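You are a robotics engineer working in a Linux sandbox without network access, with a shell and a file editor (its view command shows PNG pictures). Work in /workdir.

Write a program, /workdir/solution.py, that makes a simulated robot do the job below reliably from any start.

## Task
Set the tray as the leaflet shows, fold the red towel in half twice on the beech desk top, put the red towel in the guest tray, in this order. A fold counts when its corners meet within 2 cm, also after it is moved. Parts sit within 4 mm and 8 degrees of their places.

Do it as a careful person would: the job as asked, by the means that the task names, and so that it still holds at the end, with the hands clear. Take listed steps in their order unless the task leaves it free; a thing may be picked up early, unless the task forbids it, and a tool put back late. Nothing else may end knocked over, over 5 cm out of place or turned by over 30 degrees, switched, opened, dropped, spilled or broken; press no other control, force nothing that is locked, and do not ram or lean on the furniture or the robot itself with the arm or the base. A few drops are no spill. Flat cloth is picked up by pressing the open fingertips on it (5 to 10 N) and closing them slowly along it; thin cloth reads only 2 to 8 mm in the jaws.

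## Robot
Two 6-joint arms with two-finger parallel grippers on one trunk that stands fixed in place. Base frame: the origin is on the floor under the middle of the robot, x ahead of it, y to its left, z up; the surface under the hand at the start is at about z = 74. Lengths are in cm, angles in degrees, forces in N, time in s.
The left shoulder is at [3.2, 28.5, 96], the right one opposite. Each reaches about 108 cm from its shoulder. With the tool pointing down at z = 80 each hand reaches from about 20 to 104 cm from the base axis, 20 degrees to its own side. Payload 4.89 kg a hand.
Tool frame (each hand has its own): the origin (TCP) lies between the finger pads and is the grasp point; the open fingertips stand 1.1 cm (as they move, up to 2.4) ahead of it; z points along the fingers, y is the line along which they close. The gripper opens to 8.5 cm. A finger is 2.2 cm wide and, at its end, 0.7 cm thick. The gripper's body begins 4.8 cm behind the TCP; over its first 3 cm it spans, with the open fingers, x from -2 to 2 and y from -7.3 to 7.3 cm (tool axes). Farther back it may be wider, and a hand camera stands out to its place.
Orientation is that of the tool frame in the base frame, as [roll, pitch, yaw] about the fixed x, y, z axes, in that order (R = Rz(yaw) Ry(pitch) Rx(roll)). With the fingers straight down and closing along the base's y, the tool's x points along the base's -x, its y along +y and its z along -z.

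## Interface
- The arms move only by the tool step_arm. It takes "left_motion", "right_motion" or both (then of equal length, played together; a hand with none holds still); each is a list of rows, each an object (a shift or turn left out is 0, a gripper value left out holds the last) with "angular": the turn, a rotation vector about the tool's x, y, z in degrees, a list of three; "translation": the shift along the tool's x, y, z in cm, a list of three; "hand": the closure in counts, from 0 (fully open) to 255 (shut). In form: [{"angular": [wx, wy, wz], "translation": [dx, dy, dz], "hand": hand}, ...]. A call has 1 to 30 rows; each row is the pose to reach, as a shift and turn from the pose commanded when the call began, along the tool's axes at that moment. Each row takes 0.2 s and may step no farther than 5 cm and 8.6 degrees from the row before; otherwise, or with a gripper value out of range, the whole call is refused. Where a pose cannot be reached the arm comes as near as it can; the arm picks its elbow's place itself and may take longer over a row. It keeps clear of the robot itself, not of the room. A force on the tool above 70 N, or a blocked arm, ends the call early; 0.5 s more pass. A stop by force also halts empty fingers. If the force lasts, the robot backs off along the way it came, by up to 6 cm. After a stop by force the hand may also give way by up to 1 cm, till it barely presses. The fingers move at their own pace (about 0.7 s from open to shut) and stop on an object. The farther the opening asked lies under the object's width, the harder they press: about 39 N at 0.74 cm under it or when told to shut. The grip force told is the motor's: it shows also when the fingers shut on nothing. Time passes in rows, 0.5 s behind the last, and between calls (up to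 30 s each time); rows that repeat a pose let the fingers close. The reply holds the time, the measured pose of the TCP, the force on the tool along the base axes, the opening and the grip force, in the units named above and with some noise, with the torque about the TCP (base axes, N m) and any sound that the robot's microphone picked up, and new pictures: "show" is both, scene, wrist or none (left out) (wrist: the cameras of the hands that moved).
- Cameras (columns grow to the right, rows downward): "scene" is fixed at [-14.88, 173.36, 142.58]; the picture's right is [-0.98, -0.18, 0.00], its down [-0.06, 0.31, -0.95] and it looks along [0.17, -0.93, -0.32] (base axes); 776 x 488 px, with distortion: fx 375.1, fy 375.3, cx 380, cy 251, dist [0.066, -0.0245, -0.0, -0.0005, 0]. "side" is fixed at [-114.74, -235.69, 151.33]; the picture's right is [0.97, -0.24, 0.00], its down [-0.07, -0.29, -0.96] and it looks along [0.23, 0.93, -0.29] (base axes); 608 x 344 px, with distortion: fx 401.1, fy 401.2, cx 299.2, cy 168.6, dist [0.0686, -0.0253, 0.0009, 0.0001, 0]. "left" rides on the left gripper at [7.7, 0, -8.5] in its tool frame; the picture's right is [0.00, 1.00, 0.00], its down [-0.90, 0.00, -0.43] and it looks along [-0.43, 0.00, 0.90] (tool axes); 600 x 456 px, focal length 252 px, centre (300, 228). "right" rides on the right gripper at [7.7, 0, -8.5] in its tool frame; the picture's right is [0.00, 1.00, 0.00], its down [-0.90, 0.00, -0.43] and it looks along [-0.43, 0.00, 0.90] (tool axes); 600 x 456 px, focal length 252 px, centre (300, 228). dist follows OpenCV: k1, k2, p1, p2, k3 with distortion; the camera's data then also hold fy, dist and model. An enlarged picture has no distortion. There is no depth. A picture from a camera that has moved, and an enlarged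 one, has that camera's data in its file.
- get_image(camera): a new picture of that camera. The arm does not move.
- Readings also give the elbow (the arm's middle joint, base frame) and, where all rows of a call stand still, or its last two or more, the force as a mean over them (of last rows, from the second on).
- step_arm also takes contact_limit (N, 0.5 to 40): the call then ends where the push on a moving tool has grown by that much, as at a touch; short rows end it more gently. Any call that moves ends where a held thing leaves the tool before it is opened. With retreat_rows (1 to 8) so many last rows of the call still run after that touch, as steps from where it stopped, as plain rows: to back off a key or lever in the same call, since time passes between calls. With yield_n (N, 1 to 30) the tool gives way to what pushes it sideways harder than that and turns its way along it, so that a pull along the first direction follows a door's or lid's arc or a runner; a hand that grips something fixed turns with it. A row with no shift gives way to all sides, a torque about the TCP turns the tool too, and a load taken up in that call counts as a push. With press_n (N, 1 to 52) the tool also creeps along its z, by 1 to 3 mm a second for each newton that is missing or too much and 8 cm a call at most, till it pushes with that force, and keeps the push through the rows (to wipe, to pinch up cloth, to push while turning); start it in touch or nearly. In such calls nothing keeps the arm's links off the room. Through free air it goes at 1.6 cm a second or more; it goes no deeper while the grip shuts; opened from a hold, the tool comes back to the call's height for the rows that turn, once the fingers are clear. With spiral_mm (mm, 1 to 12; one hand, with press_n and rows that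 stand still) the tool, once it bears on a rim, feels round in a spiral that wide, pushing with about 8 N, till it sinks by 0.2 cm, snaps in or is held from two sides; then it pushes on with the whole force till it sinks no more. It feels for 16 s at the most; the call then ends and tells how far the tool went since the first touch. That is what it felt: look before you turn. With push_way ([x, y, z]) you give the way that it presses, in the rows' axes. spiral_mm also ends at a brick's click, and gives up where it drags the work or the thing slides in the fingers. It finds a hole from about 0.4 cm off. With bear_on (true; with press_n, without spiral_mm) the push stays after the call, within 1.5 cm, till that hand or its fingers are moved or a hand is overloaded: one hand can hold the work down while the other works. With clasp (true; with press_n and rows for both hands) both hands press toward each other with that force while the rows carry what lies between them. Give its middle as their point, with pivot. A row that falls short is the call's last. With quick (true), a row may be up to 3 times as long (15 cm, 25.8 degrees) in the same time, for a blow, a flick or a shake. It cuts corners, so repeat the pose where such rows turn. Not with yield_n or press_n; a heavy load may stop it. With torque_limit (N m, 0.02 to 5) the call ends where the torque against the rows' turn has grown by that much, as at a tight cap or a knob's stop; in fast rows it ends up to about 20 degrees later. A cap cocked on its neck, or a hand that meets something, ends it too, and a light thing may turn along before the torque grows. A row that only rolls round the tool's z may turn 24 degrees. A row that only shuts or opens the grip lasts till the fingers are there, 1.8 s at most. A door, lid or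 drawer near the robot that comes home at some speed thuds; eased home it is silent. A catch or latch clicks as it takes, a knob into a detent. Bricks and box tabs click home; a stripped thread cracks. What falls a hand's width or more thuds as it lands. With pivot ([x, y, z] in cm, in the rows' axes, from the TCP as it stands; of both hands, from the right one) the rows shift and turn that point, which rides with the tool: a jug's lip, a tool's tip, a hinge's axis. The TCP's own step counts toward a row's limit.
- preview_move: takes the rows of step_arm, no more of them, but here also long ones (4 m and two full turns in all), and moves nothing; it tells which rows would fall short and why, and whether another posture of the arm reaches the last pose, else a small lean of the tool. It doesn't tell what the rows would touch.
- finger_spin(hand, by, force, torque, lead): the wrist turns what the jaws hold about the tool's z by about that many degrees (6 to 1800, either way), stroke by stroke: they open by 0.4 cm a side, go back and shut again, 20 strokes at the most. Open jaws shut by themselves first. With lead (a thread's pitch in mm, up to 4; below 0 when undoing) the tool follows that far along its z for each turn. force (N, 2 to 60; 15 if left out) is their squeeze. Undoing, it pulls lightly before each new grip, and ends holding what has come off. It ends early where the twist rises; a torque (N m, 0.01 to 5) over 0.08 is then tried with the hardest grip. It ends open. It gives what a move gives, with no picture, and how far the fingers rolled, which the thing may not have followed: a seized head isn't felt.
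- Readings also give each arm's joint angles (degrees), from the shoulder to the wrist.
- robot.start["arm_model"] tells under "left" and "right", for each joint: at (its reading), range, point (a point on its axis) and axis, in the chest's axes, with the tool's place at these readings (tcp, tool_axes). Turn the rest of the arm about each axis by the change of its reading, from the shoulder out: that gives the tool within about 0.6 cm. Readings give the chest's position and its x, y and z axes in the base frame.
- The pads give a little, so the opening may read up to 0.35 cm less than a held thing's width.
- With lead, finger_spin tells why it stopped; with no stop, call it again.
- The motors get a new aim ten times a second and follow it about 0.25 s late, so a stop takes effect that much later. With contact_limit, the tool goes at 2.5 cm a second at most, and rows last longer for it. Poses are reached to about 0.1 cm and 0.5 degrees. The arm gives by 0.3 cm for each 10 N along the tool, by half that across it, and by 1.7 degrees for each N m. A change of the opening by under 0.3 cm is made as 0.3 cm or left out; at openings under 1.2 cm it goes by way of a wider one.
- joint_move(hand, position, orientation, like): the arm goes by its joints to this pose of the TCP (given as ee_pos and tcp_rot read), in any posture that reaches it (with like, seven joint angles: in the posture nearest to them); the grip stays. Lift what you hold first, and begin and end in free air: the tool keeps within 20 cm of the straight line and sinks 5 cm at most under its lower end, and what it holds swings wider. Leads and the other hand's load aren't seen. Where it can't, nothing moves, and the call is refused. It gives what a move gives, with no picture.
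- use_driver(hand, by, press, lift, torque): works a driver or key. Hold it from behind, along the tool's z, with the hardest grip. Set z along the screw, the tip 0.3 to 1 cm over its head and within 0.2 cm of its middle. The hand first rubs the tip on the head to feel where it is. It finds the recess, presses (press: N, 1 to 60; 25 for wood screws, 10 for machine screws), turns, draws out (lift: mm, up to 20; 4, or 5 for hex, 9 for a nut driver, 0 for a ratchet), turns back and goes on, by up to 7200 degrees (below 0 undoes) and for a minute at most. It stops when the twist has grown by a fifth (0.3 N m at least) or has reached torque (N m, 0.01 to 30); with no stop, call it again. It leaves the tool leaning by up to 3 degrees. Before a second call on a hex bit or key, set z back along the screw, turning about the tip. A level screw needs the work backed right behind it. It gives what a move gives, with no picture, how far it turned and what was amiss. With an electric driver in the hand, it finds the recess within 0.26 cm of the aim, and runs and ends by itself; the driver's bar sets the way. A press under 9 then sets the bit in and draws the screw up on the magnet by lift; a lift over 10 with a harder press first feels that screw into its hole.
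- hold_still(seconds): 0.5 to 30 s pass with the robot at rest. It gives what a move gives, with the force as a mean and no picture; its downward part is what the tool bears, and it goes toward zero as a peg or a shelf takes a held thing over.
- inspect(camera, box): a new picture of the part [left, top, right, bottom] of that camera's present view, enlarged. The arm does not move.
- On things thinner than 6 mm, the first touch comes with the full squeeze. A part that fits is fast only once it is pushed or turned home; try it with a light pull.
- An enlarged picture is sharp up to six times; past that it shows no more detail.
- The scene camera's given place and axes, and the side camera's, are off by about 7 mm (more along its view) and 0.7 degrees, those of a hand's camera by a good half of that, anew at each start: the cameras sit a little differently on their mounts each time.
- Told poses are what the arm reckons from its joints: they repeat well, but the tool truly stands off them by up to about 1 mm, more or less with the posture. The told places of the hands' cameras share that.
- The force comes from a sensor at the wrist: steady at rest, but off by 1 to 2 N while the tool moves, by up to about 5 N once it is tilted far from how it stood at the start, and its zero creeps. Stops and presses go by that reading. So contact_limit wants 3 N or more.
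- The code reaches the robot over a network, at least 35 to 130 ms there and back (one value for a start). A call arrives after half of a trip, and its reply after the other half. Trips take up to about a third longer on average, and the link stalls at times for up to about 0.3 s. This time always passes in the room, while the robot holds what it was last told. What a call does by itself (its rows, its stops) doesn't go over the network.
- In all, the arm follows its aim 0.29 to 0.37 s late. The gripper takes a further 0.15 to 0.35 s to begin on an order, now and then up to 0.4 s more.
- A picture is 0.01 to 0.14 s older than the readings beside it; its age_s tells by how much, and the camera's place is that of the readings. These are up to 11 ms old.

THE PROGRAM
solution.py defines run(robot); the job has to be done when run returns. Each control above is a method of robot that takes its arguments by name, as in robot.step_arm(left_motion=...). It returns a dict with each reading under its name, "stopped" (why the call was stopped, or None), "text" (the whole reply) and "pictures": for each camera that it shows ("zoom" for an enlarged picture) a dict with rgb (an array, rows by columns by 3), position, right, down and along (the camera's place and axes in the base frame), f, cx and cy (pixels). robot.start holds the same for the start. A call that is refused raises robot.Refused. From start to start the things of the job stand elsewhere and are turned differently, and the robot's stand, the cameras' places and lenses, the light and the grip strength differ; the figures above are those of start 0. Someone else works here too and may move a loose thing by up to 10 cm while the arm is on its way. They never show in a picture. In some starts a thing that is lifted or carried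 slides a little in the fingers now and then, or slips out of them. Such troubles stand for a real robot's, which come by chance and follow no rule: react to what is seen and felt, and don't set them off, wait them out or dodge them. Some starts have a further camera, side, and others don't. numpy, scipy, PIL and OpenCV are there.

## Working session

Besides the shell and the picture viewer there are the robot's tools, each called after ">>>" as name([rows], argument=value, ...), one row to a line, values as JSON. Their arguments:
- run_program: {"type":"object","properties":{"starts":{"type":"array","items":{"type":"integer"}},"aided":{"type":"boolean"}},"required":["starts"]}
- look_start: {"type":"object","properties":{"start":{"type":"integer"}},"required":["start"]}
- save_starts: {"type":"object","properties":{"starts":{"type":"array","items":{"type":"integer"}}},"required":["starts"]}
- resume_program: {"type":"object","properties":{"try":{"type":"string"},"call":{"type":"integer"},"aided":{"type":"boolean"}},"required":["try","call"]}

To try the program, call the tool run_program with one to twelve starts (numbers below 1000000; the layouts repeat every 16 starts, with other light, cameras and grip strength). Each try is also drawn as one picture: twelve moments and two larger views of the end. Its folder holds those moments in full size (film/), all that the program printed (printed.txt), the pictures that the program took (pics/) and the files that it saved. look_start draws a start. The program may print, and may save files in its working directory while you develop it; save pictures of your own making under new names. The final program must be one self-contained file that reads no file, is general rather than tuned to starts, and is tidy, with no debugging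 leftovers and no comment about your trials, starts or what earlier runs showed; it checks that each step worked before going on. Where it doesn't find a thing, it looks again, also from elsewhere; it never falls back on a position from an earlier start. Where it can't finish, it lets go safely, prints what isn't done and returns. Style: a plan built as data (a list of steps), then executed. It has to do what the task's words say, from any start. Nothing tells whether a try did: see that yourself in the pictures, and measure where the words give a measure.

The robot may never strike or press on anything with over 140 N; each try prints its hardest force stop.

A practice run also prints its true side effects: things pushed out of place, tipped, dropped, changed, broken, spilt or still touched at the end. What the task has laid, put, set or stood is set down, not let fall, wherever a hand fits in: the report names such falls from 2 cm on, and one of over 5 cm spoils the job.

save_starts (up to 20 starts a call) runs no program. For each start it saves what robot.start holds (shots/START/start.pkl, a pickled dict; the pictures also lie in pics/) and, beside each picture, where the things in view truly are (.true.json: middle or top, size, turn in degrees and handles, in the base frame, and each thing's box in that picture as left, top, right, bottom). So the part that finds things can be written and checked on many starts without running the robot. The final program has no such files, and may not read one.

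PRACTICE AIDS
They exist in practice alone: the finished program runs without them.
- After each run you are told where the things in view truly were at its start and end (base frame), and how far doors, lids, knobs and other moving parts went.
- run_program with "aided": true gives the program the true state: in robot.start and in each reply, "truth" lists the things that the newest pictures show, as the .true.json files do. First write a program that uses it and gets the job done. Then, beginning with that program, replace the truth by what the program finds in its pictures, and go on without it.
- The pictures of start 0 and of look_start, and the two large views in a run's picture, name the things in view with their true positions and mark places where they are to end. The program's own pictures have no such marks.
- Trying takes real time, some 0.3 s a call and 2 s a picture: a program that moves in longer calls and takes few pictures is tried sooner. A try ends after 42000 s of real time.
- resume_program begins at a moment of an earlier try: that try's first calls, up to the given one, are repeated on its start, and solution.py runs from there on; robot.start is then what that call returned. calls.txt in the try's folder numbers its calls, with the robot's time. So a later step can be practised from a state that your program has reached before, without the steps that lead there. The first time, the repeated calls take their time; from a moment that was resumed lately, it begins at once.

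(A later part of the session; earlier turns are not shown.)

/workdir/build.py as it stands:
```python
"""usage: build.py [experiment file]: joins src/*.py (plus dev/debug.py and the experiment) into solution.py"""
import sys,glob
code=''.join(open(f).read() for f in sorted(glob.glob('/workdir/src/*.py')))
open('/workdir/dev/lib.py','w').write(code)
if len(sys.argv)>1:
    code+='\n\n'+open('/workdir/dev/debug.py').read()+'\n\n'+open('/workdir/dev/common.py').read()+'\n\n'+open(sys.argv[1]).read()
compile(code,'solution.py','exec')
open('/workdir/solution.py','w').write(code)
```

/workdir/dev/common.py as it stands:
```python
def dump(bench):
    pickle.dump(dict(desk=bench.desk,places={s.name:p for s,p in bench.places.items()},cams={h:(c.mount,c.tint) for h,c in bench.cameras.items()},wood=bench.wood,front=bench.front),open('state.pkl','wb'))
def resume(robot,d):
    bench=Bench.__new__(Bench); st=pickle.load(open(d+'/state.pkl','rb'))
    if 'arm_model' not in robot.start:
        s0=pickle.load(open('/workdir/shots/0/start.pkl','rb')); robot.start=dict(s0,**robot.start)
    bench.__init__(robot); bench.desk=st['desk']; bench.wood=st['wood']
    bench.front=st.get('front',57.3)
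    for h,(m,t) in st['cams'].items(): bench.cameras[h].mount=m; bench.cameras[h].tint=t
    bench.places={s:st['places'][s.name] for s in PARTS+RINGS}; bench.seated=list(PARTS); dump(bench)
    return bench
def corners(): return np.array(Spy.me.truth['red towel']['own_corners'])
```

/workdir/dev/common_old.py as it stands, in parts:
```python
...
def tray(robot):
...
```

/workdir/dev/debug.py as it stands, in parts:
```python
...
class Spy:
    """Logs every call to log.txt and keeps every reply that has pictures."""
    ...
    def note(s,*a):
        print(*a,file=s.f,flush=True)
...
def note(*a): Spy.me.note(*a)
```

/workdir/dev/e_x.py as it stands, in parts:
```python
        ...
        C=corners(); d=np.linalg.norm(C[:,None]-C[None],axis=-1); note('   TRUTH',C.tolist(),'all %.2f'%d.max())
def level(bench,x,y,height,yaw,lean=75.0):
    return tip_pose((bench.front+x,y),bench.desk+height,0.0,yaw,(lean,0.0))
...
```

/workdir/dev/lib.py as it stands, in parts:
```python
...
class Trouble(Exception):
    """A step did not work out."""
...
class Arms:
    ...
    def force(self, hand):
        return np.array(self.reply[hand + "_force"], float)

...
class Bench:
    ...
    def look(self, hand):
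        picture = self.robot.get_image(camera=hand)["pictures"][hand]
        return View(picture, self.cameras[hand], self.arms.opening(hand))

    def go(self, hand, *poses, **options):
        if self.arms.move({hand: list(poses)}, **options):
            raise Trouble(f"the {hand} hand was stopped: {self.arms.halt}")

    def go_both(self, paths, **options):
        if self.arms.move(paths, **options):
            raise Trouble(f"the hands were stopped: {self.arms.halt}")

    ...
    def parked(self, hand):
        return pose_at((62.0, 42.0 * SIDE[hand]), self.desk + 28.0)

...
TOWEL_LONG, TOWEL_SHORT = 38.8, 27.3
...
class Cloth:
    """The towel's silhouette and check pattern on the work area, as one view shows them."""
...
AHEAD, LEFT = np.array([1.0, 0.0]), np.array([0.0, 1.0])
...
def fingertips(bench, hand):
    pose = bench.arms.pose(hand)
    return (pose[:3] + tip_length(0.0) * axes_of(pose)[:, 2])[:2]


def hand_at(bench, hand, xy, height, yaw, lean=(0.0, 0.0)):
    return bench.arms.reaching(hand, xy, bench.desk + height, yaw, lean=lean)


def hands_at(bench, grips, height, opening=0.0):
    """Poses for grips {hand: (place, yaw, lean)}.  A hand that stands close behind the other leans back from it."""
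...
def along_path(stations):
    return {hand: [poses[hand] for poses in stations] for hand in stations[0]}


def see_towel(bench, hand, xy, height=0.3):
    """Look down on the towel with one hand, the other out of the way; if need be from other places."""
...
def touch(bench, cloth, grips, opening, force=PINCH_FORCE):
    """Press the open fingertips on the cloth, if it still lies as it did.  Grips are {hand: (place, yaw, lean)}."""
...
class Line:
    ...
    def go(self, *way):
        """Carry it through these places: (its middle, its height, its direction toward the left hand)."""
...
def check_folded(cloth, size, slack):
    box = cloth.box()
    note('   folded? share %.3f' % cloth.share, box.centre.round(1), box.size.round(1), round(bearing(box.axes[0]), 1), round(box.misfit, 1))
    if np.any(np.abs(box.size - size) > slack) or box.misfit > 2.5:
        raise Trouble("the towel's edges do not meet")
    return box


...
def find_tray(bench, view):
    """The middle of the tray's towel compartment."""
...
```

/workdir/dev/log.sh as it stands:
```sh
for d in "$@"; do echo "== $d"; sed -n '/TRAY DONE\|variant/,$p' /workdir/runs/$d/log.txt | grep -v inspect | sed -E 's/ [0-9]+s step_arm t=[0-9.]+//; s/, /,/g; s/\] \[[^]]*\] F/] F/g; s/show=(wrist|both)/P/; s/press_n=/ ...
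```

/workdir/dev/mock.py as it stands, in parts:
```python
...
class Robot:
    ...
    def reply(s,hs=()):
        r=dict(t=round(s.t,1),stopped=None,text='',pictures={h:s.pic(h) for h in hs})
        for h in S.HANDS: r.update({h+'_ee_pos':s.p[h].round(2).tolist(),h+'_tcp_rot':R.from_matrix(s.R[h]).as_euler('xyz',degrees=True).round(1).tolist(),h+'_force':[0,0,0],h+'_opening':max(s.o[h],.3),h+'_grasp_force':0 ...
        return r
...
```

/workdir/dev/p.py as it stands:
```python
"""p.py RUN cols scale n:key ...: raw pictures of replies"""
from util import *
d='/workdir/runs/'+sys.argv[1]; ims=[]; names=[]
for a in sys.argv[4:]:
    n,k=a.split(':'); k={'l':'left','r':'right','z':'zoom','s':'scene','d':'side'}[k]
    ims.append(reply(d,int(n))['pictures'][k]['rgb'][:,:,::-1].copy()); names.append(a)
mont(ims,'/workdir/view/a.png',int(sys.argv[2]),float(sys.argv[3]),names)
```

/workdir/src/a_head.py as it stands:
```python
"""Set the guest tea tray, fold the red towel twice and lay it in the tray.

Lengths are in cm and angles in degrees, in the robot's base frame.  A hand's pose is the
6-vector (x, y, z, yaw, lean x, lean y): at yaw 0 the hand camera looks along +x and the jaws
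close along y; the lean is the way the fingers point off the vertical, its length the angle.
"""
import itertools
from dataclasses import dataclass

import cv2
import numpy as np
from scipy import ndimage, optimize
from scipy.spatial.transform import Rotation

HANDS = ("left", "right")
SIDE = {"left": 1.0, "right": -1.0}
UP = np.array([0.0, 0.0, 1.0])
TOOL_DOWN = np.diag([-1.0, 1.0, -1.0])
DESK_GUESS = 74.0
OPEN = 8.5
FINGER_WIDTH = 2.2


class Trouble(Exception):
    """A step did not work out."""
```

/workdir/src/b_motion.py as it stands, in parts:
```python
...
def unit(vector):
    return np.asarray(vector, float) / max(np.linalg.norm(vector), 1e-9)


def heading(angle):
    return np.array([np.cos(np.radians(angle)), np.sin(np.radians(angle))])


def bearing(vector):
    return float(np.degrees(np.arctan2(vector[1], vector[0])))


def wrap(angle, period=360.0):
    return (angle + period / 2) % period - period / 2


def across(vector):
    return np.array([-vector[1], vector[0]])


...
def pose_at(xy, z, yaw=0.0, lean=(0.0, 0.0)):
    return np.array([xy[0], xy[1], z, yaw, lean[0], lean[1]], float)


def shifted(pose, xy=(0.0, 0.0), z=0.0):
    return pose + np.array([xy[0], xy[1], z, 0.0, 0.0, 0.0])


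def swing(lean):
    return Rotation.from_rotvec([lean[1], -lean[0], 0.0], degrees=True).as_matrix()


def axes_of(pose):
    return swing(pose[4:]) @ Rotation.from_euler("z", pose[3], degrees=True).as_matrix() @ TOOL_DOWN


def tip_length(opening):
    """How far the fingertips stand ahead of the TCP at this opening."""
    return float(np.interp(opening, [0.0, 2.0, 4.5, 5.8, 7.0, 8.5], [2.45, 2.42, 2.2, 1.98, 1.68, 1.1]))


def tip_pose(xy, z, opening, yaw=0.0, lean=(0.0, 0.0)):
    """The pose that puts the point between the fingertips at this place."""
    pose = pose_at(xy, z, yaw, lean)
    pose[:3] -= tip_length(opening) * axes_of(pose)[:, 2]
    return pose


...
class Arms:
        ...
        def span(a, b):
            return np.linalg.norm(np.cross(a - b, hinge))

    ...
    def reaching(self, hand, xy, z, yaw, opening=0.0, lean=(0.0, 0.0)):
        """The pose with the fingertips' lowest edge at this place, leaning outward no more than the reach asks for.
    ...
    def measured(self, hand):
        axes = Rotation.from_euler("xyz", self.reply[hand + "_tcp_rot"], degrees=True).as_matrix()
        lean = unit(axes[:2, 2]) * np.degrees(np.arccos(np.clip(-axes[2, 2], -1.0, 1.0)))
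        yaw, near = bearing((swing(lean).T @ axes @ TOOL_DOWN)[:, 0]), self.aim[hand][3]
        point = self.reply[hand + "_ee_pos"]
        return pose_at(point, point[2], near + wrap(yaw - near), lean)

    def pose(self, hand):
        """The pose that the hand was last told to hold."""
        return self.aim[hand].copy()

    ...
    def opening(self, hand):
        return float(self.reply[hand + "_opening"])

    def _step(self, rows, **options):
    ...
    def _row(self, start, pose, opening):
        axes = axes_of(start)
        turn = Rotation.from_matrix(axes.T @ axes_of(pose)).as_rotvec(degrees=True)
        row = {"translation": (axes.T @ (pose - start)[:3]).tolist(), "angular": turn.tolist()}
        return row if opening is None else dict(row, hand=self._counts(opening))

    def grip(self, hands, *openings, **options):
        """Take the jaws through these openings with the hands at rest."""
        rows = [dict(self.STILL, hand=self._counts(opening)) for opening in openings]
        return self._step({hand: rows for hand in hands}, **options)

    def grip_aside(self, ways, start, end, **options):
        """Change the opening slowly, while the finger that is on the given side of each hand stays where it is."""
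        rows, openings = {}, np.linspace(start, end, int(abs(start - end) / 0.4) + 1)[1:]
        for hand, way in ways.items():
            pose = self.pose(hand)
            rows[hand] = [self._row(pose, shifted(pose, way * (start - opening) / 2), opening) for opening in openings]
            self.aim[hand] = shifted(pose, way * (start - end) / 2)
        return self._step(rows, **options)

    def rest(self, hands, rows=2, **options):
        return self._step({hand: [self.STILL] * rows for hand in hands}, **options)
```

>>> resume_program(try="015_start63", call=115, aided=true)

```text
start 63: the program ran to its end; ended at 343 s after 16 calls; force stops 0; side effects: gt towel is still touched; picture: runs/027_start63/film.png
truly, at the start (base frame, cm): clay cup middle [91.0, -3.0, 77.6], turned -171.0 degrees; tea strainer middle [77.9, -11.0, 76.4], turned -62.0 degrees; clay lid middle [81.6, 0.2, 75.5], turned 166.0 degrees; sugar pot middle [86.2, -14.9, 76.8], turned 110.0 degrees; red towel middle [87.2, 31.9, 75.6], its own corners [[81.0, 31.4, 74.8], [84.6, 22.3, 74.1], [100.3, 44.0, 74.1], [87.1, 48.8, 74.1]], 37% lying open; beech desk top top [92.8, 4.0, 74.0], turned -90.0 degrees; guest tray top [79.0, -30.5, 74.5], turned -90.0 degrees; guest tray middle [84.6, -30.5, 75.0], turned -90.0 degrees
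truly, at the end (base frame, cm): clay cup middle [97.1, -35.1, 78.1], turned -171.0 degrees; tea strainer middle [97.2, -35.1, 80.1], turned -61.0 degrees; clay lid middle [97.3, -35.2, 83.4], turned 165.0 degrees; sugar pot middle [97.0, -25.5, 77.3], turned 96.0 degrees; red towel middle [67.9, 2.2, 76.8], its own corners [[61.6, -8.4, 70.6], [60.8, 9.2, 85.4], [60.4, 9.0, 85.6], [59.0, -8.8, 72.6]], 30% lying open; beech desk top top [92.8, 4.0, 74.0], turned -90.0 degrees; guest tray top [79.0, -30.5, 74.5], turned -90.0 degrees; guest tray leaflet middle [111.8, 13.5, 87.3], turned -88.0 degrees; guest tray middle [84.6, -30.5, 75.0], turned -90.0 degrees
```

```bash
cd /workdir && bash dev/log.sh 026_start63 027_start63
```

```text
== 026_start63
variant 0
#1 1s get_image camera=right TEXT taken
      towel [[69.2,-9.9,74.1],[68.5,17.8,74.1],[68.3,17.4,74.6],[70.0,-10.1,74.8]] 0.5 76.2
push 69.0 88.0 9.75
#2 | l14 [90.51,12.63,76.45] F[-0.1,0.1,0.5] o6.03 | r14 [90.35,-4.41,76.59] F[0.3,0.4,-0.2] o6.03 
#3 | l4 [90.5,12.61,76.14] F[0.0,0.0,0.4] o6.03 | r4 [90.37,-4.39,76.1] F[0.1,0.0,-0.4] o6.03 p2.5
#4 | l15 [76.88,12.62,75.87] F[1.4,0.5,3.1] o6.03 | r15 [76.93,-4.41,75.97] F[3.0,-1.2,6.3] o6.09 p2.5 P
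      towel [[60.5,-9.9,73.0],[60.0,17.7,72.8],[59.3,17.2,73.3],[60.9,-10.2,74.3]] 0.42 77.1
#5 | l4 [79.87,12.61,84.83] F[0.0,0.0,0.4] o6.03 | r4 [79.9,-4.4,84.73] F[0.1,0.1,-0.6] o6.03 
#6 | l10 [62.18,42.11,102.04] F[-0.1,-0.2,0.3] o8.52 | r10 [71.95,3.86,112.02] F[0.6,-0.3,-0.2] o8.52 P
   TRUTH [[60.5,-9.9,73.0],[60.0,17.7,72.8],[59.3,17.2,73.3],[60.9,-10.2,74.3]] all 27.95
ends [60.57689488  3.78595623] [77.2697556   4.32616227]
#8 | r12 [61.93,-42.0,102.14] F[0.4,0.0,-0.2] o8.52 
#9 | l19 [52.77,3.92,74.93] F[0.7,0.1,0.0] o6.51 P
#10 | l5 [59.39,3.85,74.84] F[0.8,0.1,-0.5] o6.51 P
#11 | l2 [59.38,3.85,74.84] F[0.5,0.0,-0.3] o0.24 P
      towel [[59.9,-9.7,73.4],[59.8,17.6,73.0],[59.1,17.2,73.8],[60.7,-10.1,74.4]] 0.5 76.4
clamped 0.24
#12 | r15 [77.15,4.32,76.96] F[0.0,0.2,0.3] o5.04 P
      towel [[60.0,-9.7,73.3],[59.8,17.6,73.0],[59.1,17.2,73.8],[60.7,-10.0,74.4]] 0.5 76.4
   pinch at right [77.3  4.3] changed 0.00
#13 | r4 [77.22,4.33,76.23] F[-2.1,-1.4,7.9] o5.07 p7.0
#14 | r5 [77.29,4.34,76.57] F[0.3,-1.3,7.1] o0.57 p7.0 P
      towel [[60.9,-9.7,74.1],[60.7,17.7,73.8],[60.3,17.3,74.2],[61.9,-9.9,74.6]] 0.47 76.3
#15 | l13 [59.35,17.93,88.89] F[1.3,0.0,-0.6] o0.24 | r13 [76.96,17.61,89.75] F[0.2,-0.3,-0.5] o0.51 P
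      towel [[58.9,18.0,76.6],[58.9,19.8,76.5],[57.9,21.0,78.7],[59.3,16.9,76.8]] 0.11 89.0
#16 | l6 [59.36,6.91,84.79] F[1.1,0.3,-0.5] o0.24 | r6 [77.23,7.26,85.65] F[-0.1,0.2,0.1] o0.51 P
      towel [[58.6,11.5,73.8],[58.4,11.6,74.0],[57.5,11.3,76.3],[59.1,9.7,73.2]] 0.15 86.1
#17 | l8 [59.4,-6.13,76.23] F[1.0,0.9,1.0] o0.24 | r8 [77.2,-4.72,77.11] F[-0.8,0.0,1.3] o0.57 P
      towel [[58.8,5.6,73.2],[58.5,5.5,74.3],[57.7,3.1,74.6],[59.2,5.1,72.6]] 0.25 78.9
#18 | l1 [59.41,-6.11,76.23] F[0.8,0.8,-0.6] o1.56 | r1 [77.2,-4.71,77.1] F[0.0,-0.1,0.5] o1.56 P
      towel [[59.0,5.5,72.4],[58.9,5.4,72.5],[57.8,3.2,73.3],[59.5,5.1,71.9]] 0.25 78.4
#19 | r1 [77.2,-4.71,77.1] F[0.0,-0.2,0.5] o3.96 
#20 | l9 [51.38,-6.14,86.17] F[1.2,0.3,-0.9] o1.56 | r9 [77.25,-4.7,89.09] F[0.1,-0.3,-0.7] o3.96 P
      towel [[59.2,5.6,72.1],[59.2,5.8,72.4],[58.0,3.5,72.6],[59.8,5.1,71.7]] 0.26 78.2
#21 | l12 [52.36,1.95,93.58] F[0.4,0.1,-0.2] o1.56 
#22 | l15 [61.99,42.0,102.03] F[0.3,-0.1,0.4] o8.52 | r15 [72.39,-0.09,111.96] F[0.2,-0.3,-0.6] o8.49 P
   TRUTH [[59.2,5.6,72.1],[59.2,5.8,72.4],[58.0,3.5,72.6],[59.8,5.1,71.7]] all 2.60
   folded? share 0.271 [68.2 -0.5] [19.9 14.2] 10.1 1.2
   tray [ 79.25 -30.5 ] guess [ 78.9 -30.4] score 0.82
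stow 58.5 78.25 -9.25 6.25 3.25
#24 | r19 [52.84,-0.23,74.83] F[0.5,0.1,-1.0] o6.48 P
#25 | r5 [59.35,-0.23,74.78] F[0.3,0.4,-1.5] o6.48 P
#26 | r2 [59.34,-0.23,74.81] F[0.2,0.6,-0.5] o1.20 P
      towel [[58.5,5.2,73.6],[58.6,5.8,74.0],[57.4,3.5,75.0],[59.3,3.6,72.8]] 0.27 78.2
clamped 1.2
#27 | r11 [72.06,-0.27,95.21] F[0.7,0.6,-0.9] o1.11 P
      towel [[68.8,3.3,95.2],[68.9,4.0,94.5],[71.0,3.5,96.8],[69.7,1.9,94.5]] 0.1 96.8
#28 | r14 [85.69,-29.3,95.6] F[0.3,0.8,-1.0] o1.11 P
      towel [[82.5,-25.7,95.7],[82.6,-25.0,94.9],[84.7,-25.5,97.2],[83.4,-27.2,94.9]] 0.1 97.2
#29 | r13 [71.14,-29.24,77.89] F[1.2,0.9,0.3] o1.17 P
      towel [[69.9,-27.1,74.9],[69.9,-26.2,74.6],[69.7,-25.4,78.8],[70.8,-29.0,74.6]] 0.22 78.8
#30 | r1 [71.13,-29.16,77.87] F[1.1,0.6,-0.3] o1.59 P
      towel [[70.1,-26.8,74.6],[69.9,-26.3,74.6],[69.7,-25.4,79.1],[70.7,-29.1,74.6]] 0.23 79.1
#31 | r8 [67.14,-29.13,89.77] F[0.6,1.2,-1.1] o1.59 P
      towel [[64.0,-27.0,87.4],[63.8,-26.8,87.8],[66.0,-25.4,91.5],[67.1,-28.4,74.6]] 0.15 91.5
#32 | l15 [62.01,42.01,101.99] F[0.0,0.1,0.6] o8.52 | r15 [79.27,-30.49,111.93] F[-0.4,-0.2,-0.5] o8.52 P
      towel [[63.3,-22.4,74.1],[62.5,-21.9,74.3],[60.7,-23.1,76.0],[66.6,-29.1,74.6]] 0.23 78.5
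   TRUTH [[63.3,-22.4,74.1],[62.5,-21.9,74.3],[60.7,-23.1,76.0],[66.6,-29.1,74.6]] all 8.53
   folded? share 0.243 [ 70.2 -29.3] [19.5 13.1] 4.1 1.7
   tray [ 79.25 -30.75] guess [ 79.2 -30.5] score 0.68
in tray [19.5   8.75]
== 027_start63
variant 1
#1 1s get_image camera=right TEXT taken
      towel [[69.2,-9.9,74.1],[68.5,17.8,74.1],[68.3,17.4,74.6],[70.0,-10.1,74.8]] 0.5 76.2
push 69.0 88.0 9.75
#2 | l14 [90.51,12.67,76.44] F[-0.5,-0.5,0.7] o6.03 | r14 [90.34,-4.41,76.55] F[0.3,0.3,0.0] o6.03 
#3 | l4 [90.51,12.64,76.16] F[0.0,0.1,0.8] o6.03 | r4 [90.36,-4.38,76.14] F[0.0,0.0,-0.1] o6.03 p2.5
#4 | l15 [76.87,12.6,75.87] F[1.2,0.4,3.1] o6.03 | r15 [76.89,-4.38,75.96] F[4.3,0.0,5.8] o6.09 p2.5 P
      towel [[60.7,-9.3,70.9],[60.0,18.4,72.3],[59.3,18.0,72.5],[59.5,-9.6,72.7]] 0.43 76.4
#5 | l4 [79.89,12.62,84.83] F[0.2,-0.1,0.4] o6.03 | r4 [79.77,-4.35,84.67] F[0.8,0.1,-0.5] o6.03 
#6 | l10 [62.13,42.06,102.08] F[-0.3,0.0,0.2] o8.52 | r10 [71.83,3.81,112.0] F[0.3,-0.4,-0.3] o8.52 P
      towel [[61.1,-9.3,70.8],[60.1,18.4,72.2],[59.4,17.9,72.4],[59.5,-9.5,72.7]] 0.46 76.3
   TRUTH [[61.1,-9.3,70.8],[60.1,18.4,72.2],[59.4,17.9,72.4],[59.5,-9.5,72.7]] all 27.91
h7 -9.25 18.0 -9.0 17.5 [59.875 78.   ] [59.  76.5]
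#8 | l2 [62.14,42.05,102.08] F[-0.3,-0.2,0.2] o8.52 
#9 | r19 [52.82,16.41,74.82] F[0.6,0.3,-1.2] o6.51 P
#10 | r5 [59.37,16.38,74.81] F[0.3,0.2,-1.7] o6.51 P
#11 | r2 [59.36,16.37,74.81] F[0.4,0.2,-1.8] o0.84 P
      towel [[61.1,-8.8,70.6],[60.4,17.9,73.8],[60.1,17.8,74.1],[59.3,-9.1,72.3]] 0.45 76.2
clamped 0.84
#12 | l11 [75.72,16.05,77.18] F[-0.1,0.2,1.0] o4.05 P
      towel [[61.4,-8.7,70.5],[60.5,17.8,73.9],[60.1,17.8,74.2],[59.3,-9.0,72.2]] 0.46 76.2
   pinch at left [75.8 16.2] changed 0.02
#13 | l4 [75.76,16.14,76.49] F[-0.6,0.4,5.8] o4.05 p7.0
#14 | l6 [75.77,14.87,76.62] F[-0.7,2.4,7.3] o1.23 p7.0
#15 | l2 [75.75,14.73,76.6] F[-2.5,1.2,7.0] o0.36 p7.0 P
      towel [[61.1,-8.6,70.6],[60.5,17.7,73.9],[60.2,17.7,74.2],[59.2,-8.9,72.5]] 0.44 76.2
#16 | l13 [75.33,6.33,85.17] F[-1.0,0.4,0.8] o0.36 | r13 [59.15,8.05,84.59] F[1.3,0.6,-1.3] o0.72 P TEXT right hand out of reach,approached as far as the arm can: row 10 (row 10: joint 6 at its end (1
      towel [[61.6,-8.4,70.6],[60.8,9.2,85.4],[60.4,9.0,85.6],[59.0,-8.8,72.6]] 0.3 86.3
FAILED the hands were stopped: it fell short
```

```bash
cd /workdir/dev && python p.py 026_start63 4 0.8 10:l 11:l 15:l 15:r 17:l 23:z 25:r 26:r 27:r 29:r 30:r 31:r; ls ../runs/026_start63/ ../runs/026_start63/film | head -60 | tr '\n' ' '
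```

```text
../runs/026_start63/: calls.txt film film.png log.txt pics printed.txt reply_001.pkl reply_004.pkl reply_006.pkl reply_007.pkl reply_009.pkl reply_010.pkl reply_011.pkl reply_012.pkl reply_014.pkl reply_015.pkl reply_016.pkl reply_017.pkl reply_018.pkl reply_020.pkl reply_022.pkl reply_023.pkl reply_024.pkl reply_025.pkl reply_026.pkl reply_027.pkl reply_028.pkl reply_029.pkl reply_030.pkl reply_031.pkl reply_032.pkl reply_033.pkl solution.py state.pkl  ../runs/026_start63/film: 00_306s.png 01_322s.png 02_322s.png 03_347s.png 04_350s.png 05_371s.png 06_371s.png 07_378s.png 08_381s.png 09_384s.png 10_384s.png 11_392s.png 
```

View /workdir/view/a.png

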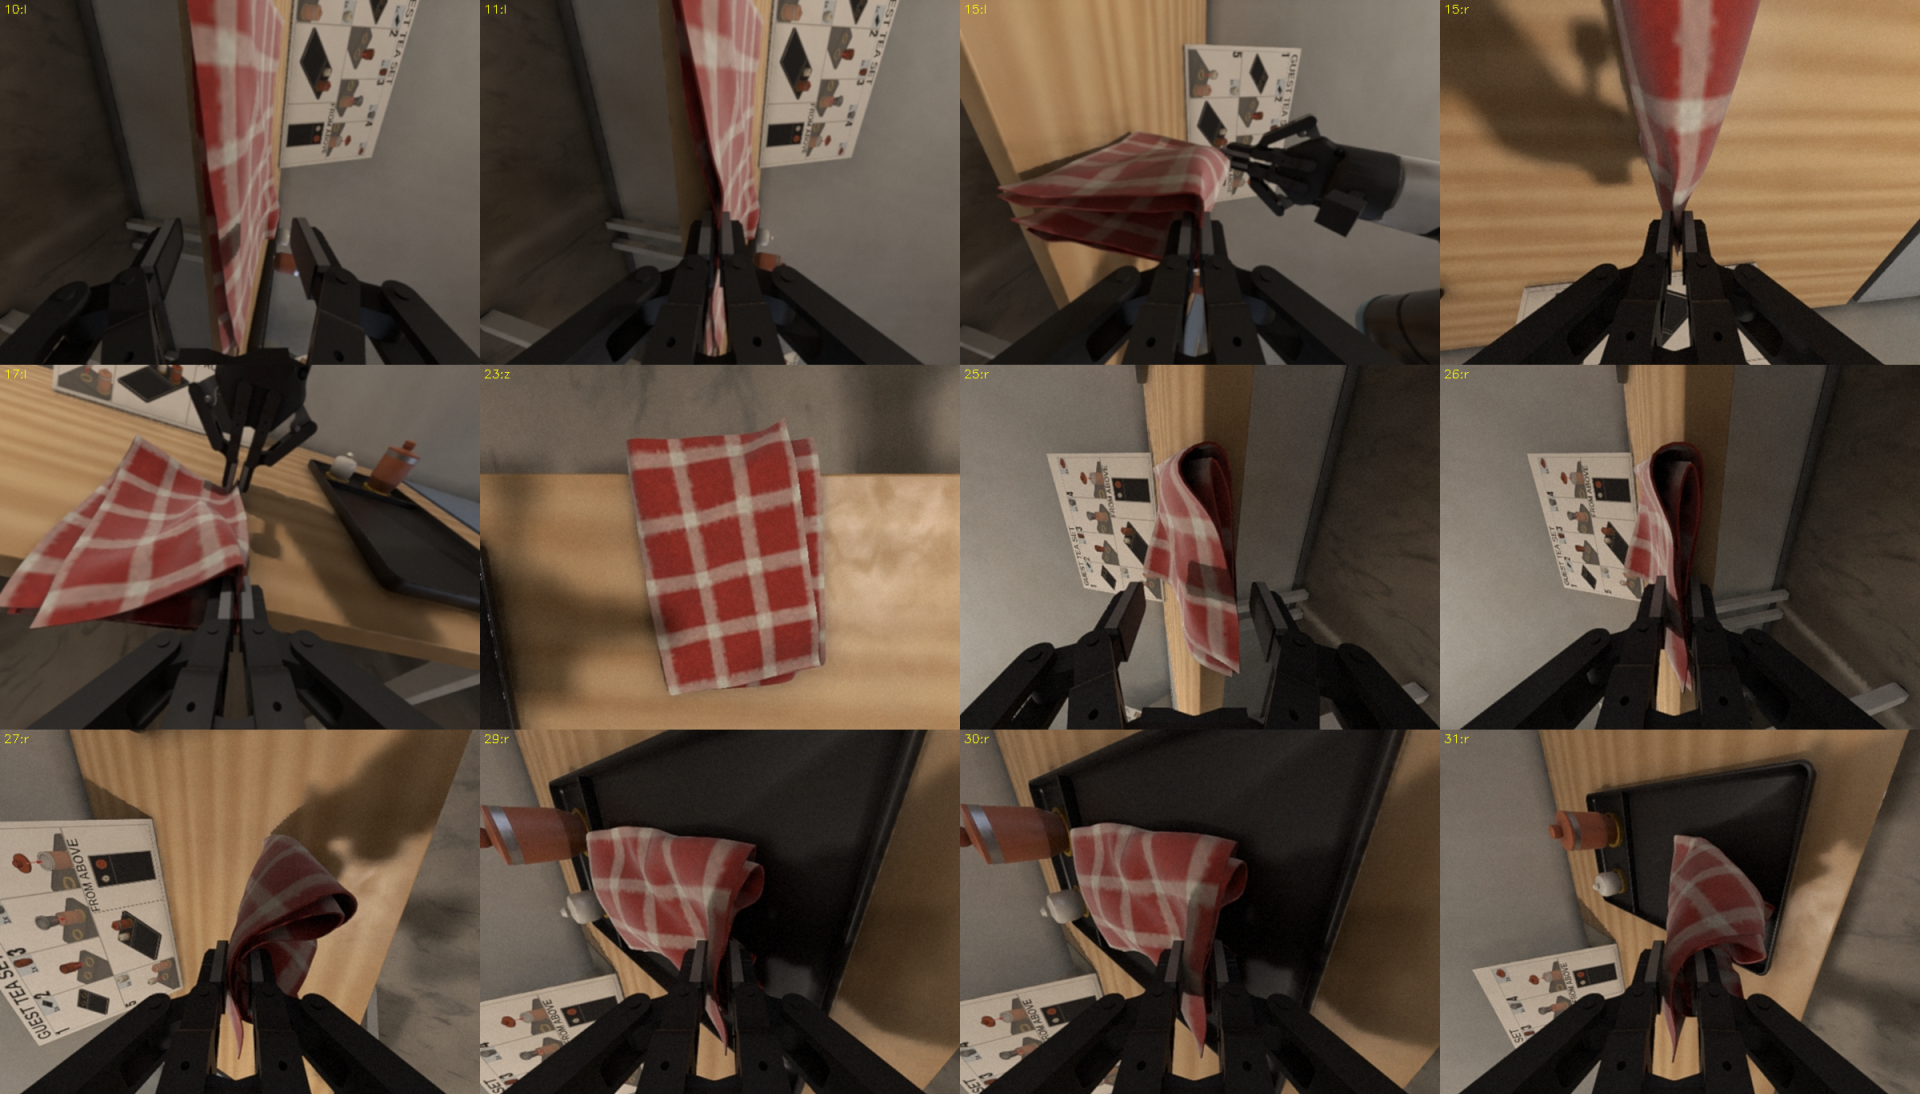

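```bash
cd /workdir
python - <<'E'
s=open('src/a_head.py').read()
b=open('src/b_motion.py').read()
b=b.replace('''def tip_length(opening):''','''def pose_of(point, axes, near_yaw):
    lean = unit(axes[:2, 2]) * np.degrees(np.arccos(np.clip(-axes[2, 2], -1.0, 1.0)))
    yaw = bearing((swing(lean).T @ axes @ TOOL_DOWN)[:, 0])
    return pose_at(point, point[2], near_yaw + wrap(yaw - near_yaw), lean)


def tip_length(opening):''',1)
i=b.index('        lean = unit(axes[:2, 2]) * np.degrees(np.arccos(np.clip(-axes[2, 2], -1.0, 1.0)))\n        yaw, near'); j=b.index('    def pose(self, hand):')
b=b[:i]+'        return pose_of(self.reply[hand + "_ee_pos"], axes, self.aim[hand][3])\n\n'+b[j:]
i=b.index('    def grip_aside('); j=b.index('    def rest(')
b=b[:i]+'''    def grip_moving(self, ends, start, end, **options):
        """Change the opening slowly while the hands go to these poses."""
        rows, shares = {}, np.linspace(0.0, 1.0, int(abs(start - end) / 0.45) + 2)[1:]
        for hand, last in ends.items():
            first, self.aim[hand] = self.aim[hand], last
            rows[hand] = [self._row(first, first + share * (last - first), start + share * (end - start)) for share in shares]
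        return self._step(rows, **options)

'''+b[j:]
open('src/b_motion.py','w').write(b)
s=open('dev/e_x.py').read()
s=s[:s.index('def level(')]+'''
def push(bench,cloth,hands,ys,overs):
    box=cloth.box(); near,far=cloth.span(AHEAD,LEFT,box.centre[1]-4,box.centre[1]+4)
    grips={h:(np.array([far+2.6,y]),0.0,np.zeros(2)) for h,y in zip(hands,ys)}
    bench.go_both(along_path([hands_at(bench,grips,z,6.0) for z in (12.0,0.6)]),opening=6.0)
    bench.arms.rest(hands,4,press_n=2.5)
    bench.go_both({h:[shifted(bench.arms.pose(h),-(near-bench.front+o+3.9)*AHEAD)+[0,0,0,12,0,0]] for h,o in zip(hands,overs)},step=1.0,press_n=2.5)
    bench.go_both({h:[shifted(bench.arms.pose(h),3.0*AHEAD,0.6),shifted(bench.arms.pose(h),3.0*AHEAD,9)] for h in hands})

def level(bench, xy, height, way, lean=75.0, roll=90.0):
    return tip_pose(xy, bench.desk + height, 0.0, bearing(way) + roll, lean * way)

def opened(pose, opening):
    """The pose at which the lower fingertip stands where it does with the jaws shut at the pose given."""
    _, across_jaws, along = axes_of(pose).T
    return pose + np.append((tip_length(0.0) - tip_length(opening)) * along + np.sign(across_jaws[2]) * across_jaws * opening / 2, np.zeros(3))

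def at_front(bench, xy, way, gap):
    return xy + way * (bench.front - gap - xy[0]) / way[0]

def clamp(bench, xy, way):
    slant = FINGER_WIDTH / 2 * abs(way[1])
    under, grasp = at_front(bench, xy, way, 0.25 + slant), at_front(bench, xy, way, 0.8 + slant)
    below = opened(level(bench, under, -3.3, way), 7.0)
    bench.go("right", level(bench, under - 8.0 * way, 17.0, way, 50.0), shifted(below, -6.0 * way), opening=7.0)
    bench.go("right", below, step=2.0, show="wrist")
    bench.arms.grip_moving({"right": opened(level(bench, grasp, -0.3, way), 1.3)}, 7.0, 1.3)
    bench.arms.grip(["right"], 1.3, 0.0, show="wrist"); note('clamped',bench.arms.opening('right'))
    return grasp

def unclamp(bench):
    arms = bench.arms
    pose = opened(arms.pose("right"), 4.0)
    arms.grip_moving({"right": pose}, 0.9, 4.0, show='wrist')
    back = pose - np.append(4.0 * axes_of(pose)[:, 2], np.zeros(3))
    bench.go("right", back, shifted(back, -3.0 * unit(pose[4:]), 9.0), step=1.5, show='wrist')

def frame(cloth):
    box = cloth.box()
    away, left = sorted(box.axes, key=lambda axis: -abs(axis[0]))
    return away * np.sign(away[0]), left * np.sign(left[1])

def h7(bench,cloth,plough=True):
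    arms=bench.arms; away,left=frame(cloth)
    right_end,left_end=cloth.span(left,away,*np.percentile(cloth.points@away,(30,70)))
    near=cloth.span(away,left,right_end+1.0,right_end+5.0)[0]; far=cloth.span(away,left,left_end-8.0,left_end-3.0)[1]
    r0=cloth.span(left,away,near+0.7,near+3.5)[0]; l0=cloth.span(left,away,near+2.5,near+5.5)[1]; r1,l1=cloth.span(left,away,far-5.5,far-2.5)
    note('h7',bearing(away),near*away+r0*left,near*away+l0*left,far-near,l0-r0,l1-r1)
    bench.go('left',bench.parked('left'))
    p0=clamp(bench,(l0-1.6)*left,away); p1=p0+left*(r0+1.6-p0@left)
    q0=(far-3.5)*away+(l1-3.3)*left; q1=(far-3.5)*away+(r1+3.0)*left; yaw=bearing(away)
    touch(bench,cloth,{'left':(q0+2.0*left,yaw,2.0*left)},4.0)
    arms.grip_moving({'left':shifted(arms.pose('left'),-1.35*left)},4.0,1.3,press_n=7.0); arms.grip(['left'],1.3,0.0,press_n=7.0,show='wrist')
    q0=fingertips(bench,'left')
    def at(t):
        c=(1-np.cos(np.pi*t))/2; s=np.sin(np.pi*t)
        return {'right':level(bench,p0+c*(p1-p0),0.3+0.9*t+9.7*s,away,75-15*t,90-180*t),'left':hand_at(bench,'left',q0+c*(q1-q0),0.3+0.9*t+7.7*s,yaw)}
    bench.go_both(along_path([at(t) for t in (0.125,0.25,0.375,0.5)]),step=2.5,show='wrist')
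    bench.go_both(along_path([at(t) for t in (0.625,0.75,0.875,1.0)]),step=2.5,show='wrist')
    arms.grip_moving({'left':shifted(arms.pose('left'),-1.5*left)},0.9,3.0,show='wrist')
    P=lambda d,h:arms.reaching('left',q1-d*left,bench.desk+h,yaw,3.0,-8.0*left)
    bench.go('left',P(2.0,0.9),P(6.0,0.9),P(6.0,12.0),step=1.5,show='wrist')
    unclamp(bench)
    cloth=see_towel(bench,'right',(bench.front+12,p1[1]+6),0.8); check_folded(cloth,(TOWEL_LONG/2,TOWEL_SHORT/2),3.0)
    return cloth

def turned(xy, about, angle):
    offset = xy - about
    return about + offset[0] * heading(angle) + offset[1] * heading(angle + 90.0)

def slide(bench,cloth):
    arms=bench.arms; away,left=frame(cloth)
    r,l=cloth.span(left,away,*np.percentile(cloth.points@away,(20,80))); near,far=cloth.span(away,left,r+1.0,r+5.0)
    xy=(near+11.0)*away+(l-2.3)*left; stack=near*away+r*left; turn=-bearing(away)-4.0
    shift=(bench.front-2.5-turned(stack,xy,turn)[0])*AHEAD; note('slide',stack,turn,shift)
    touch(bench,cloth,{'right':(xy,bearing(left),np.zeros(2))},7.5,4.0)
    bench.go('right',shifted(arms.pose('right'),shift)+[0,0,0,turn,0,0],step=1.0,press_n=4.0,show='wrist')
    return see_towel(bench,'right',(bench.front+10,xy[1]-5),0.8)

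def stow(bench,cloth,inset):
    arms=bench.arms; tray=find_tray(bench,cloth.view); away,left=frame(cloth)
    r,l=cloth.span(left,away,*np.percentile(cloth.points@away,(10,50))); far=cloth.span(away,left,r+2.0,l-2.0)[1]
    p=clamp(bench,(r+inset)*left,away)
    lever=np.array([far-9.6-p@away,(r+l)/2-p@left]); d=unit(lever); hang=np.linalg.norm(lever)+d@(9.6,6.8); note('stow',p,lever,hang)
    def P(xy,h,pitch,way=AHEAD):
        axes=swing(-pitch*(d[0]*way+d[1]*across(way)))@axes_of(level(bench,xy,0,way,90.0))
        return pose_of(np.append(xy,bench.desk+h)-tip_length(0.0)*axes[:,2],axes,90.0)
    dd=d[0]*away+d[1]*left; e=tray-lever
    bench.go('right',P(p+1.5*dd,5,25,away),P(p+6*dd,13,45,away),P(p+11*dd,hang+3,65,away),step=2.5,show='both')
    bench.go('right',P(e+(hang-2)*d,hang+3.5,65),step=2.5,show='both')
    bench.go('right',P(e+(hang-3)*d,hang+0.5,65),P(e+0.5*hang*d,0.78*hang,58),step=2.0,show='wrist')
    bench.go('right',P(e+2.8*d,7.5,52),P(e,2.1,50),step=2.0,show='wrist')
    unclamp(bench)
    cloth=see_towel(bench,'right',tray,1.3); check_folded(cloth,(TOWEL_LONG/2,TOWEL_SHORT/2),3.0)
    note('in tray',np.abs(cloth.points-find_tray(bench,cloth.view)).max(axis=0))
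def run(robot):
    robot=Spy(robot); bench=resume(robot,'/workdir/runs/015_start63')
    k=int(os.getcwd().split('/')[-1][:3])-28; note('variant',k)
    cloth=Cloth(bench,bench.look('right'),0.4); y=cloth.box().centre[1]
    try:
        push(bench,cloth,HANDS,(y+8.5,y-8.5),(1.5,-2.1))
        cloth=see_towel(bench,'right',(bench.front+10,y),0.4)
        cloth=slide(bench,h7(bench,cloth))
        stow(bench,cloth,3.0)
    except Trouble as t: note('FAILED',t)
'''
open('dev/e_x.py','w').write(s)
E
python build.py dev/e_x.py
```

```text
(no output)
```

>>> resume_program(try="015_start63", call=115, aided=true)

```text
start 63: the program ran to its end; ended at 354 s after 17 calls; force stops 1, the hardest at 84 N; side effects: gt towel is still touched; picture: runs/028_start63/film.png
truly, at the start (base frame, cm): clay cup middle [91.0, -3.0, 77.6], turned -171.0 degrees; tea strainer middle [77.9, -11.0, 76.4], turned -62.0 degrees; clay lid middle [81.6, 0.2, 75.5], turned 166.0 degrees; sugar pot middle [86.2, -14.9, 76.8], turned 110.0 degrees; red towel middle [87.2, 31.9, 75.6], its own corners [[81.0, 31.4, 74.8], [84.6, 22.3, 74.1], [100.3, 44.0, 74.1], [87.1, 48.8, 74.1]], 37% lying open; beech desk top top [92.8, 4.0, 74.0], turned -90.0 degrees; guest tray top [79.0, -30.5, 74.5], turned -90.0 degrees; guest tray middle [84.6, -30.5, 75.0], turned -90.0 degrees
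truly, at the end (base frame, cm): clay cup middle [97.1, -35.1, 78.1], turned -171.0 degrees; clay lid middle [97.3, -35.2, 83.4], turned 165.0 degrees; sugar pot middle [97.0, -25.5, 77.3], turned 96.0 degrees; red towel middle [72.6, 2.8, 74.3], its own corners [[66.8, -12.8, 74.1], [60.1, 13.9, 73.6], [59.9, 13.6, 74.2], [67.7, -12.9, 74.6]], 50% lying open; beech desk top top [92.8, 4.0, 74.0], turned -90.0 degrees; guest tray top [79.0, -30.5, 74.5], turned -90.0 degrees; guest tray leaflet middle [111.8, 13.5, 87.3], turned -88.0 degrees
```

```bash
cd /workdir && bash dev/log.sh 028_start63
```

```text
== 028_start63
variant 0
#1 1s get_image camera=right TEXT taken
      towel [[69.2,-9.9,74.1],[68.5,17.8,74.1],[68.3,17.4,74.6],[70.0,-10.1,74.8]] 0.5 76.2
#2 | l14 [90.51,12.67,76.47] F[-0.4,-0.4,0.8] o6.03 | r14 [90.36,-4.43,76.51] F[-0.1,0.0,-0.1] o6.03 
#3 | l4 [90.53,12.58,76.15] F[0.0,0.0,0.6] o6.03 | r4 [90.39,-4.42,76.09] F[-0.2,-0.1,-0.3] o6.03 p2.5
#4 | l14 [78.41,12.65,75.87] F[1.3,0.0,3.0] o6.03 | r14 [81.89,-4.35,75.95] F[2.5,0.2,3.9] o6.09 p2.5
#5 | l4 [81.4,12.64,84.72] F[-0.2,0.2,0.0] o6.03 | r4 [84.91,-4.36,84.74] F[0.4,-0.2,-0.4] o6.03 
#6 | l11 [61.94,41.95,102.07] F[-0.3,-0.2,0.4] o8.52 | r11 [71.91,3.93,111.95] F[-0.2,-0.3,-0.2] o8.52 P
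      towel [[66.5,-12.9,74.1],[60.4,14.1,74.1],[60.2,13.5,74.7],[67.4,-13.0,74.7]] 0.5 76.4
   TRUTH [[66.5,-12.9,74.1],[60.4,14.1,74.1],[60.2,13.5,74.7],[67.4,-13.0,74.7]] all 28.00
h7 14.024247169494629 [ 66.82998762 -12.82335107] [60.10755894 14.09031408] 18.914021134376526 27.74051940999925 27.103209529072046
#8 | l2 [61.96,41.94,102.07] F[0.0,-0.1,0.6] o8.52 
#9 | r21 [55.2,11.17,74.57] F[0.2,0.2,-1.4] o7.05 
#10 | r5 [61.05,12.63,74.51] F[-0.1,-0.1,-1.6] o7.05 P
#11 | r13 [59.97,12.35,73.46] F[24.1,10.4,-39.0] o2.85 
#12 | r2 [59.97,12.35,73.46] F[24.2,10.1,-38.9] o2.85 P
      towel [[66.5,-12.9,74.1],[60.3,14.0,74.1],[60.0,13.5,74.6],[67.4,-13.0,74.7]] 0.5 76.4
clamped 2.85
#13 | l11 [75.64,15.92,77.13] F[0.0,0.1,0.7] o3.96 P
   pinch at left [75.5 15.9] changed 0.02
#14 | l4 [75.64,15.92,76.49] F[-1.0,0.8,6.0] o3.99 p7.0
#15 | l7 [76.0,14.63,76.6] F[-1.2,0.9,7.2] o1.17 p7.0
#16 | l2 [75.98,14.6,76.59] F[-0.1,-1.4,6.2] o0.33 p7.0 P
      towel [[66.8,-12.8,74.1],[60.3,14.0,74.0],[60.0,13.5,74.6],[67.7,-12.9,74.6]] 0.5 76.4
#17 | l14 [75.86,14.55,76.92] F[0.3,1.1,0.4] o0.27 | r14 [59.83,12.2,73.9] F[1.3,0.2,-1.5] o2.97 P STOP stopped in row 3 (right hand): the force on the tool passed its limit  TEXT stops so far: 1,the 
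      towel [[66.8,-12.8,74.1],[60.1,13.9,73.6],[59.9,13.6,74.2],[67.7,-12.9,74.6]] 0.5 76.4
FAILED the hands were stopped: stopped in row 3 (right hand): the force on the tool passed its limit at 84 N (the readings are from after the stop); the commanded pose is now the measured one
```

```bash
cd /workdir
python - <<'E'
s=open('dev/e_x.py').read()
i=s.index('def clamp('); j=s.index('def unclamp(')
s=s[:i]+'''def clamp(bench, xy, way):
    arms, slant = bench.arms, FINGER_WIDTH / 2 * abs(way[1])
    under, grasp = at_front(bench, xy, way, 0.45 + slant), at_front(bench, xy, way, 0.85 + slant)
    below = opened(level(bench, under, -2.1, way), 5.5)
    bench.go("right", level(bench, under - 8.0 * way, 17.0, way, 50.0), shifted(below, -6.0 * way), opening=5.5)
    bench.go("right", below, step=2.0, show="wrist")
    bench.go("right", opened(level(bench, grasp, -0.4, way), 5.5), step=0.7, show="wrist")
    arms.grip_moving({"right": opened(level(bench, grasp, -0.2, way), 1.3)}, 5.5, 1.3)
    arms.grip(["right"], 1.3, 0.0, show="wrist"); note('clamped',arms.opening('right'))
    if arms.opening("right") > 1.8 or np.linalg.norm(arms.force("right")) > 10.0:
        raise Trouble("the jaws did not close on the towel alone")
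    return grasp

'''+s[j:]
s=s.replace('[:3])-28','[:3])-29')
open('dev/e_x.py','w').write(s)
E
python build.py dev/e_x.py
```

```text
(no output)
```

>>> resume_program(try="015_start63", call=115, aided=true)

```text
start 63: the program ran to its end; ended at 396 s after 37 calls; force stops 0; side effects: none; picture: runs/029_start63/film.png
truly, at the start (base frame, cm): clay cup middle [91.0, -3.0, 77.6], turned -171.0 degrees; tea strainer middle [77.9, -11.0, 76.4], turned -62.0 degrees; clay lid middle [81.6, 0.2, 75.5], turned 166.0 degrees; sugar pot middle [86.2, -14.9, 76.8], turned 110.0 degrees; red towel middle [87.2, 31.9, 75.6], its own corners [[81.0, 31.4, 74.8], [84.6, 22.3, 74.1], [100.3, 44.0, 74.1], [87.1, 48.8, 74.1]], 37% lying open; beech desk top top [92.8, 4.0, 74.0], turned -90.0 degrees; guest tray top [79.0, -30.5, 74.5], turned -90.0 degrees; guest tray middle [84.6, -30.5, 75.0], turned -90.0 degrees
truly, at the end (base frame, cm): clay cup middle [97.1, -35.1, 78.1], turned -171.0 degrees; clay lid middle [97.3, -35.2, 83.4], turned 165.0 degrees; sugar pot middle [97.0, -25.5, 77.3], turned 96.0 degrees; red towel middle [71.4, -6.6, 74.7], its own corners [[62.3, -13.2, 74.1], [65.0, -14.8, 74.1], [61.6, -12.9, 74.4], [63.2, -13.5, 74.4]], 26% lying open; beech desk top top [92.8, 4.0, 74.0], turned -90.0 degrees; guest tray top [79.0, -30.5, 74.5], turned -90.0 degrees; guest tray middle [84.6, -30.5, 75.0], turned -90.0 degrees
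```

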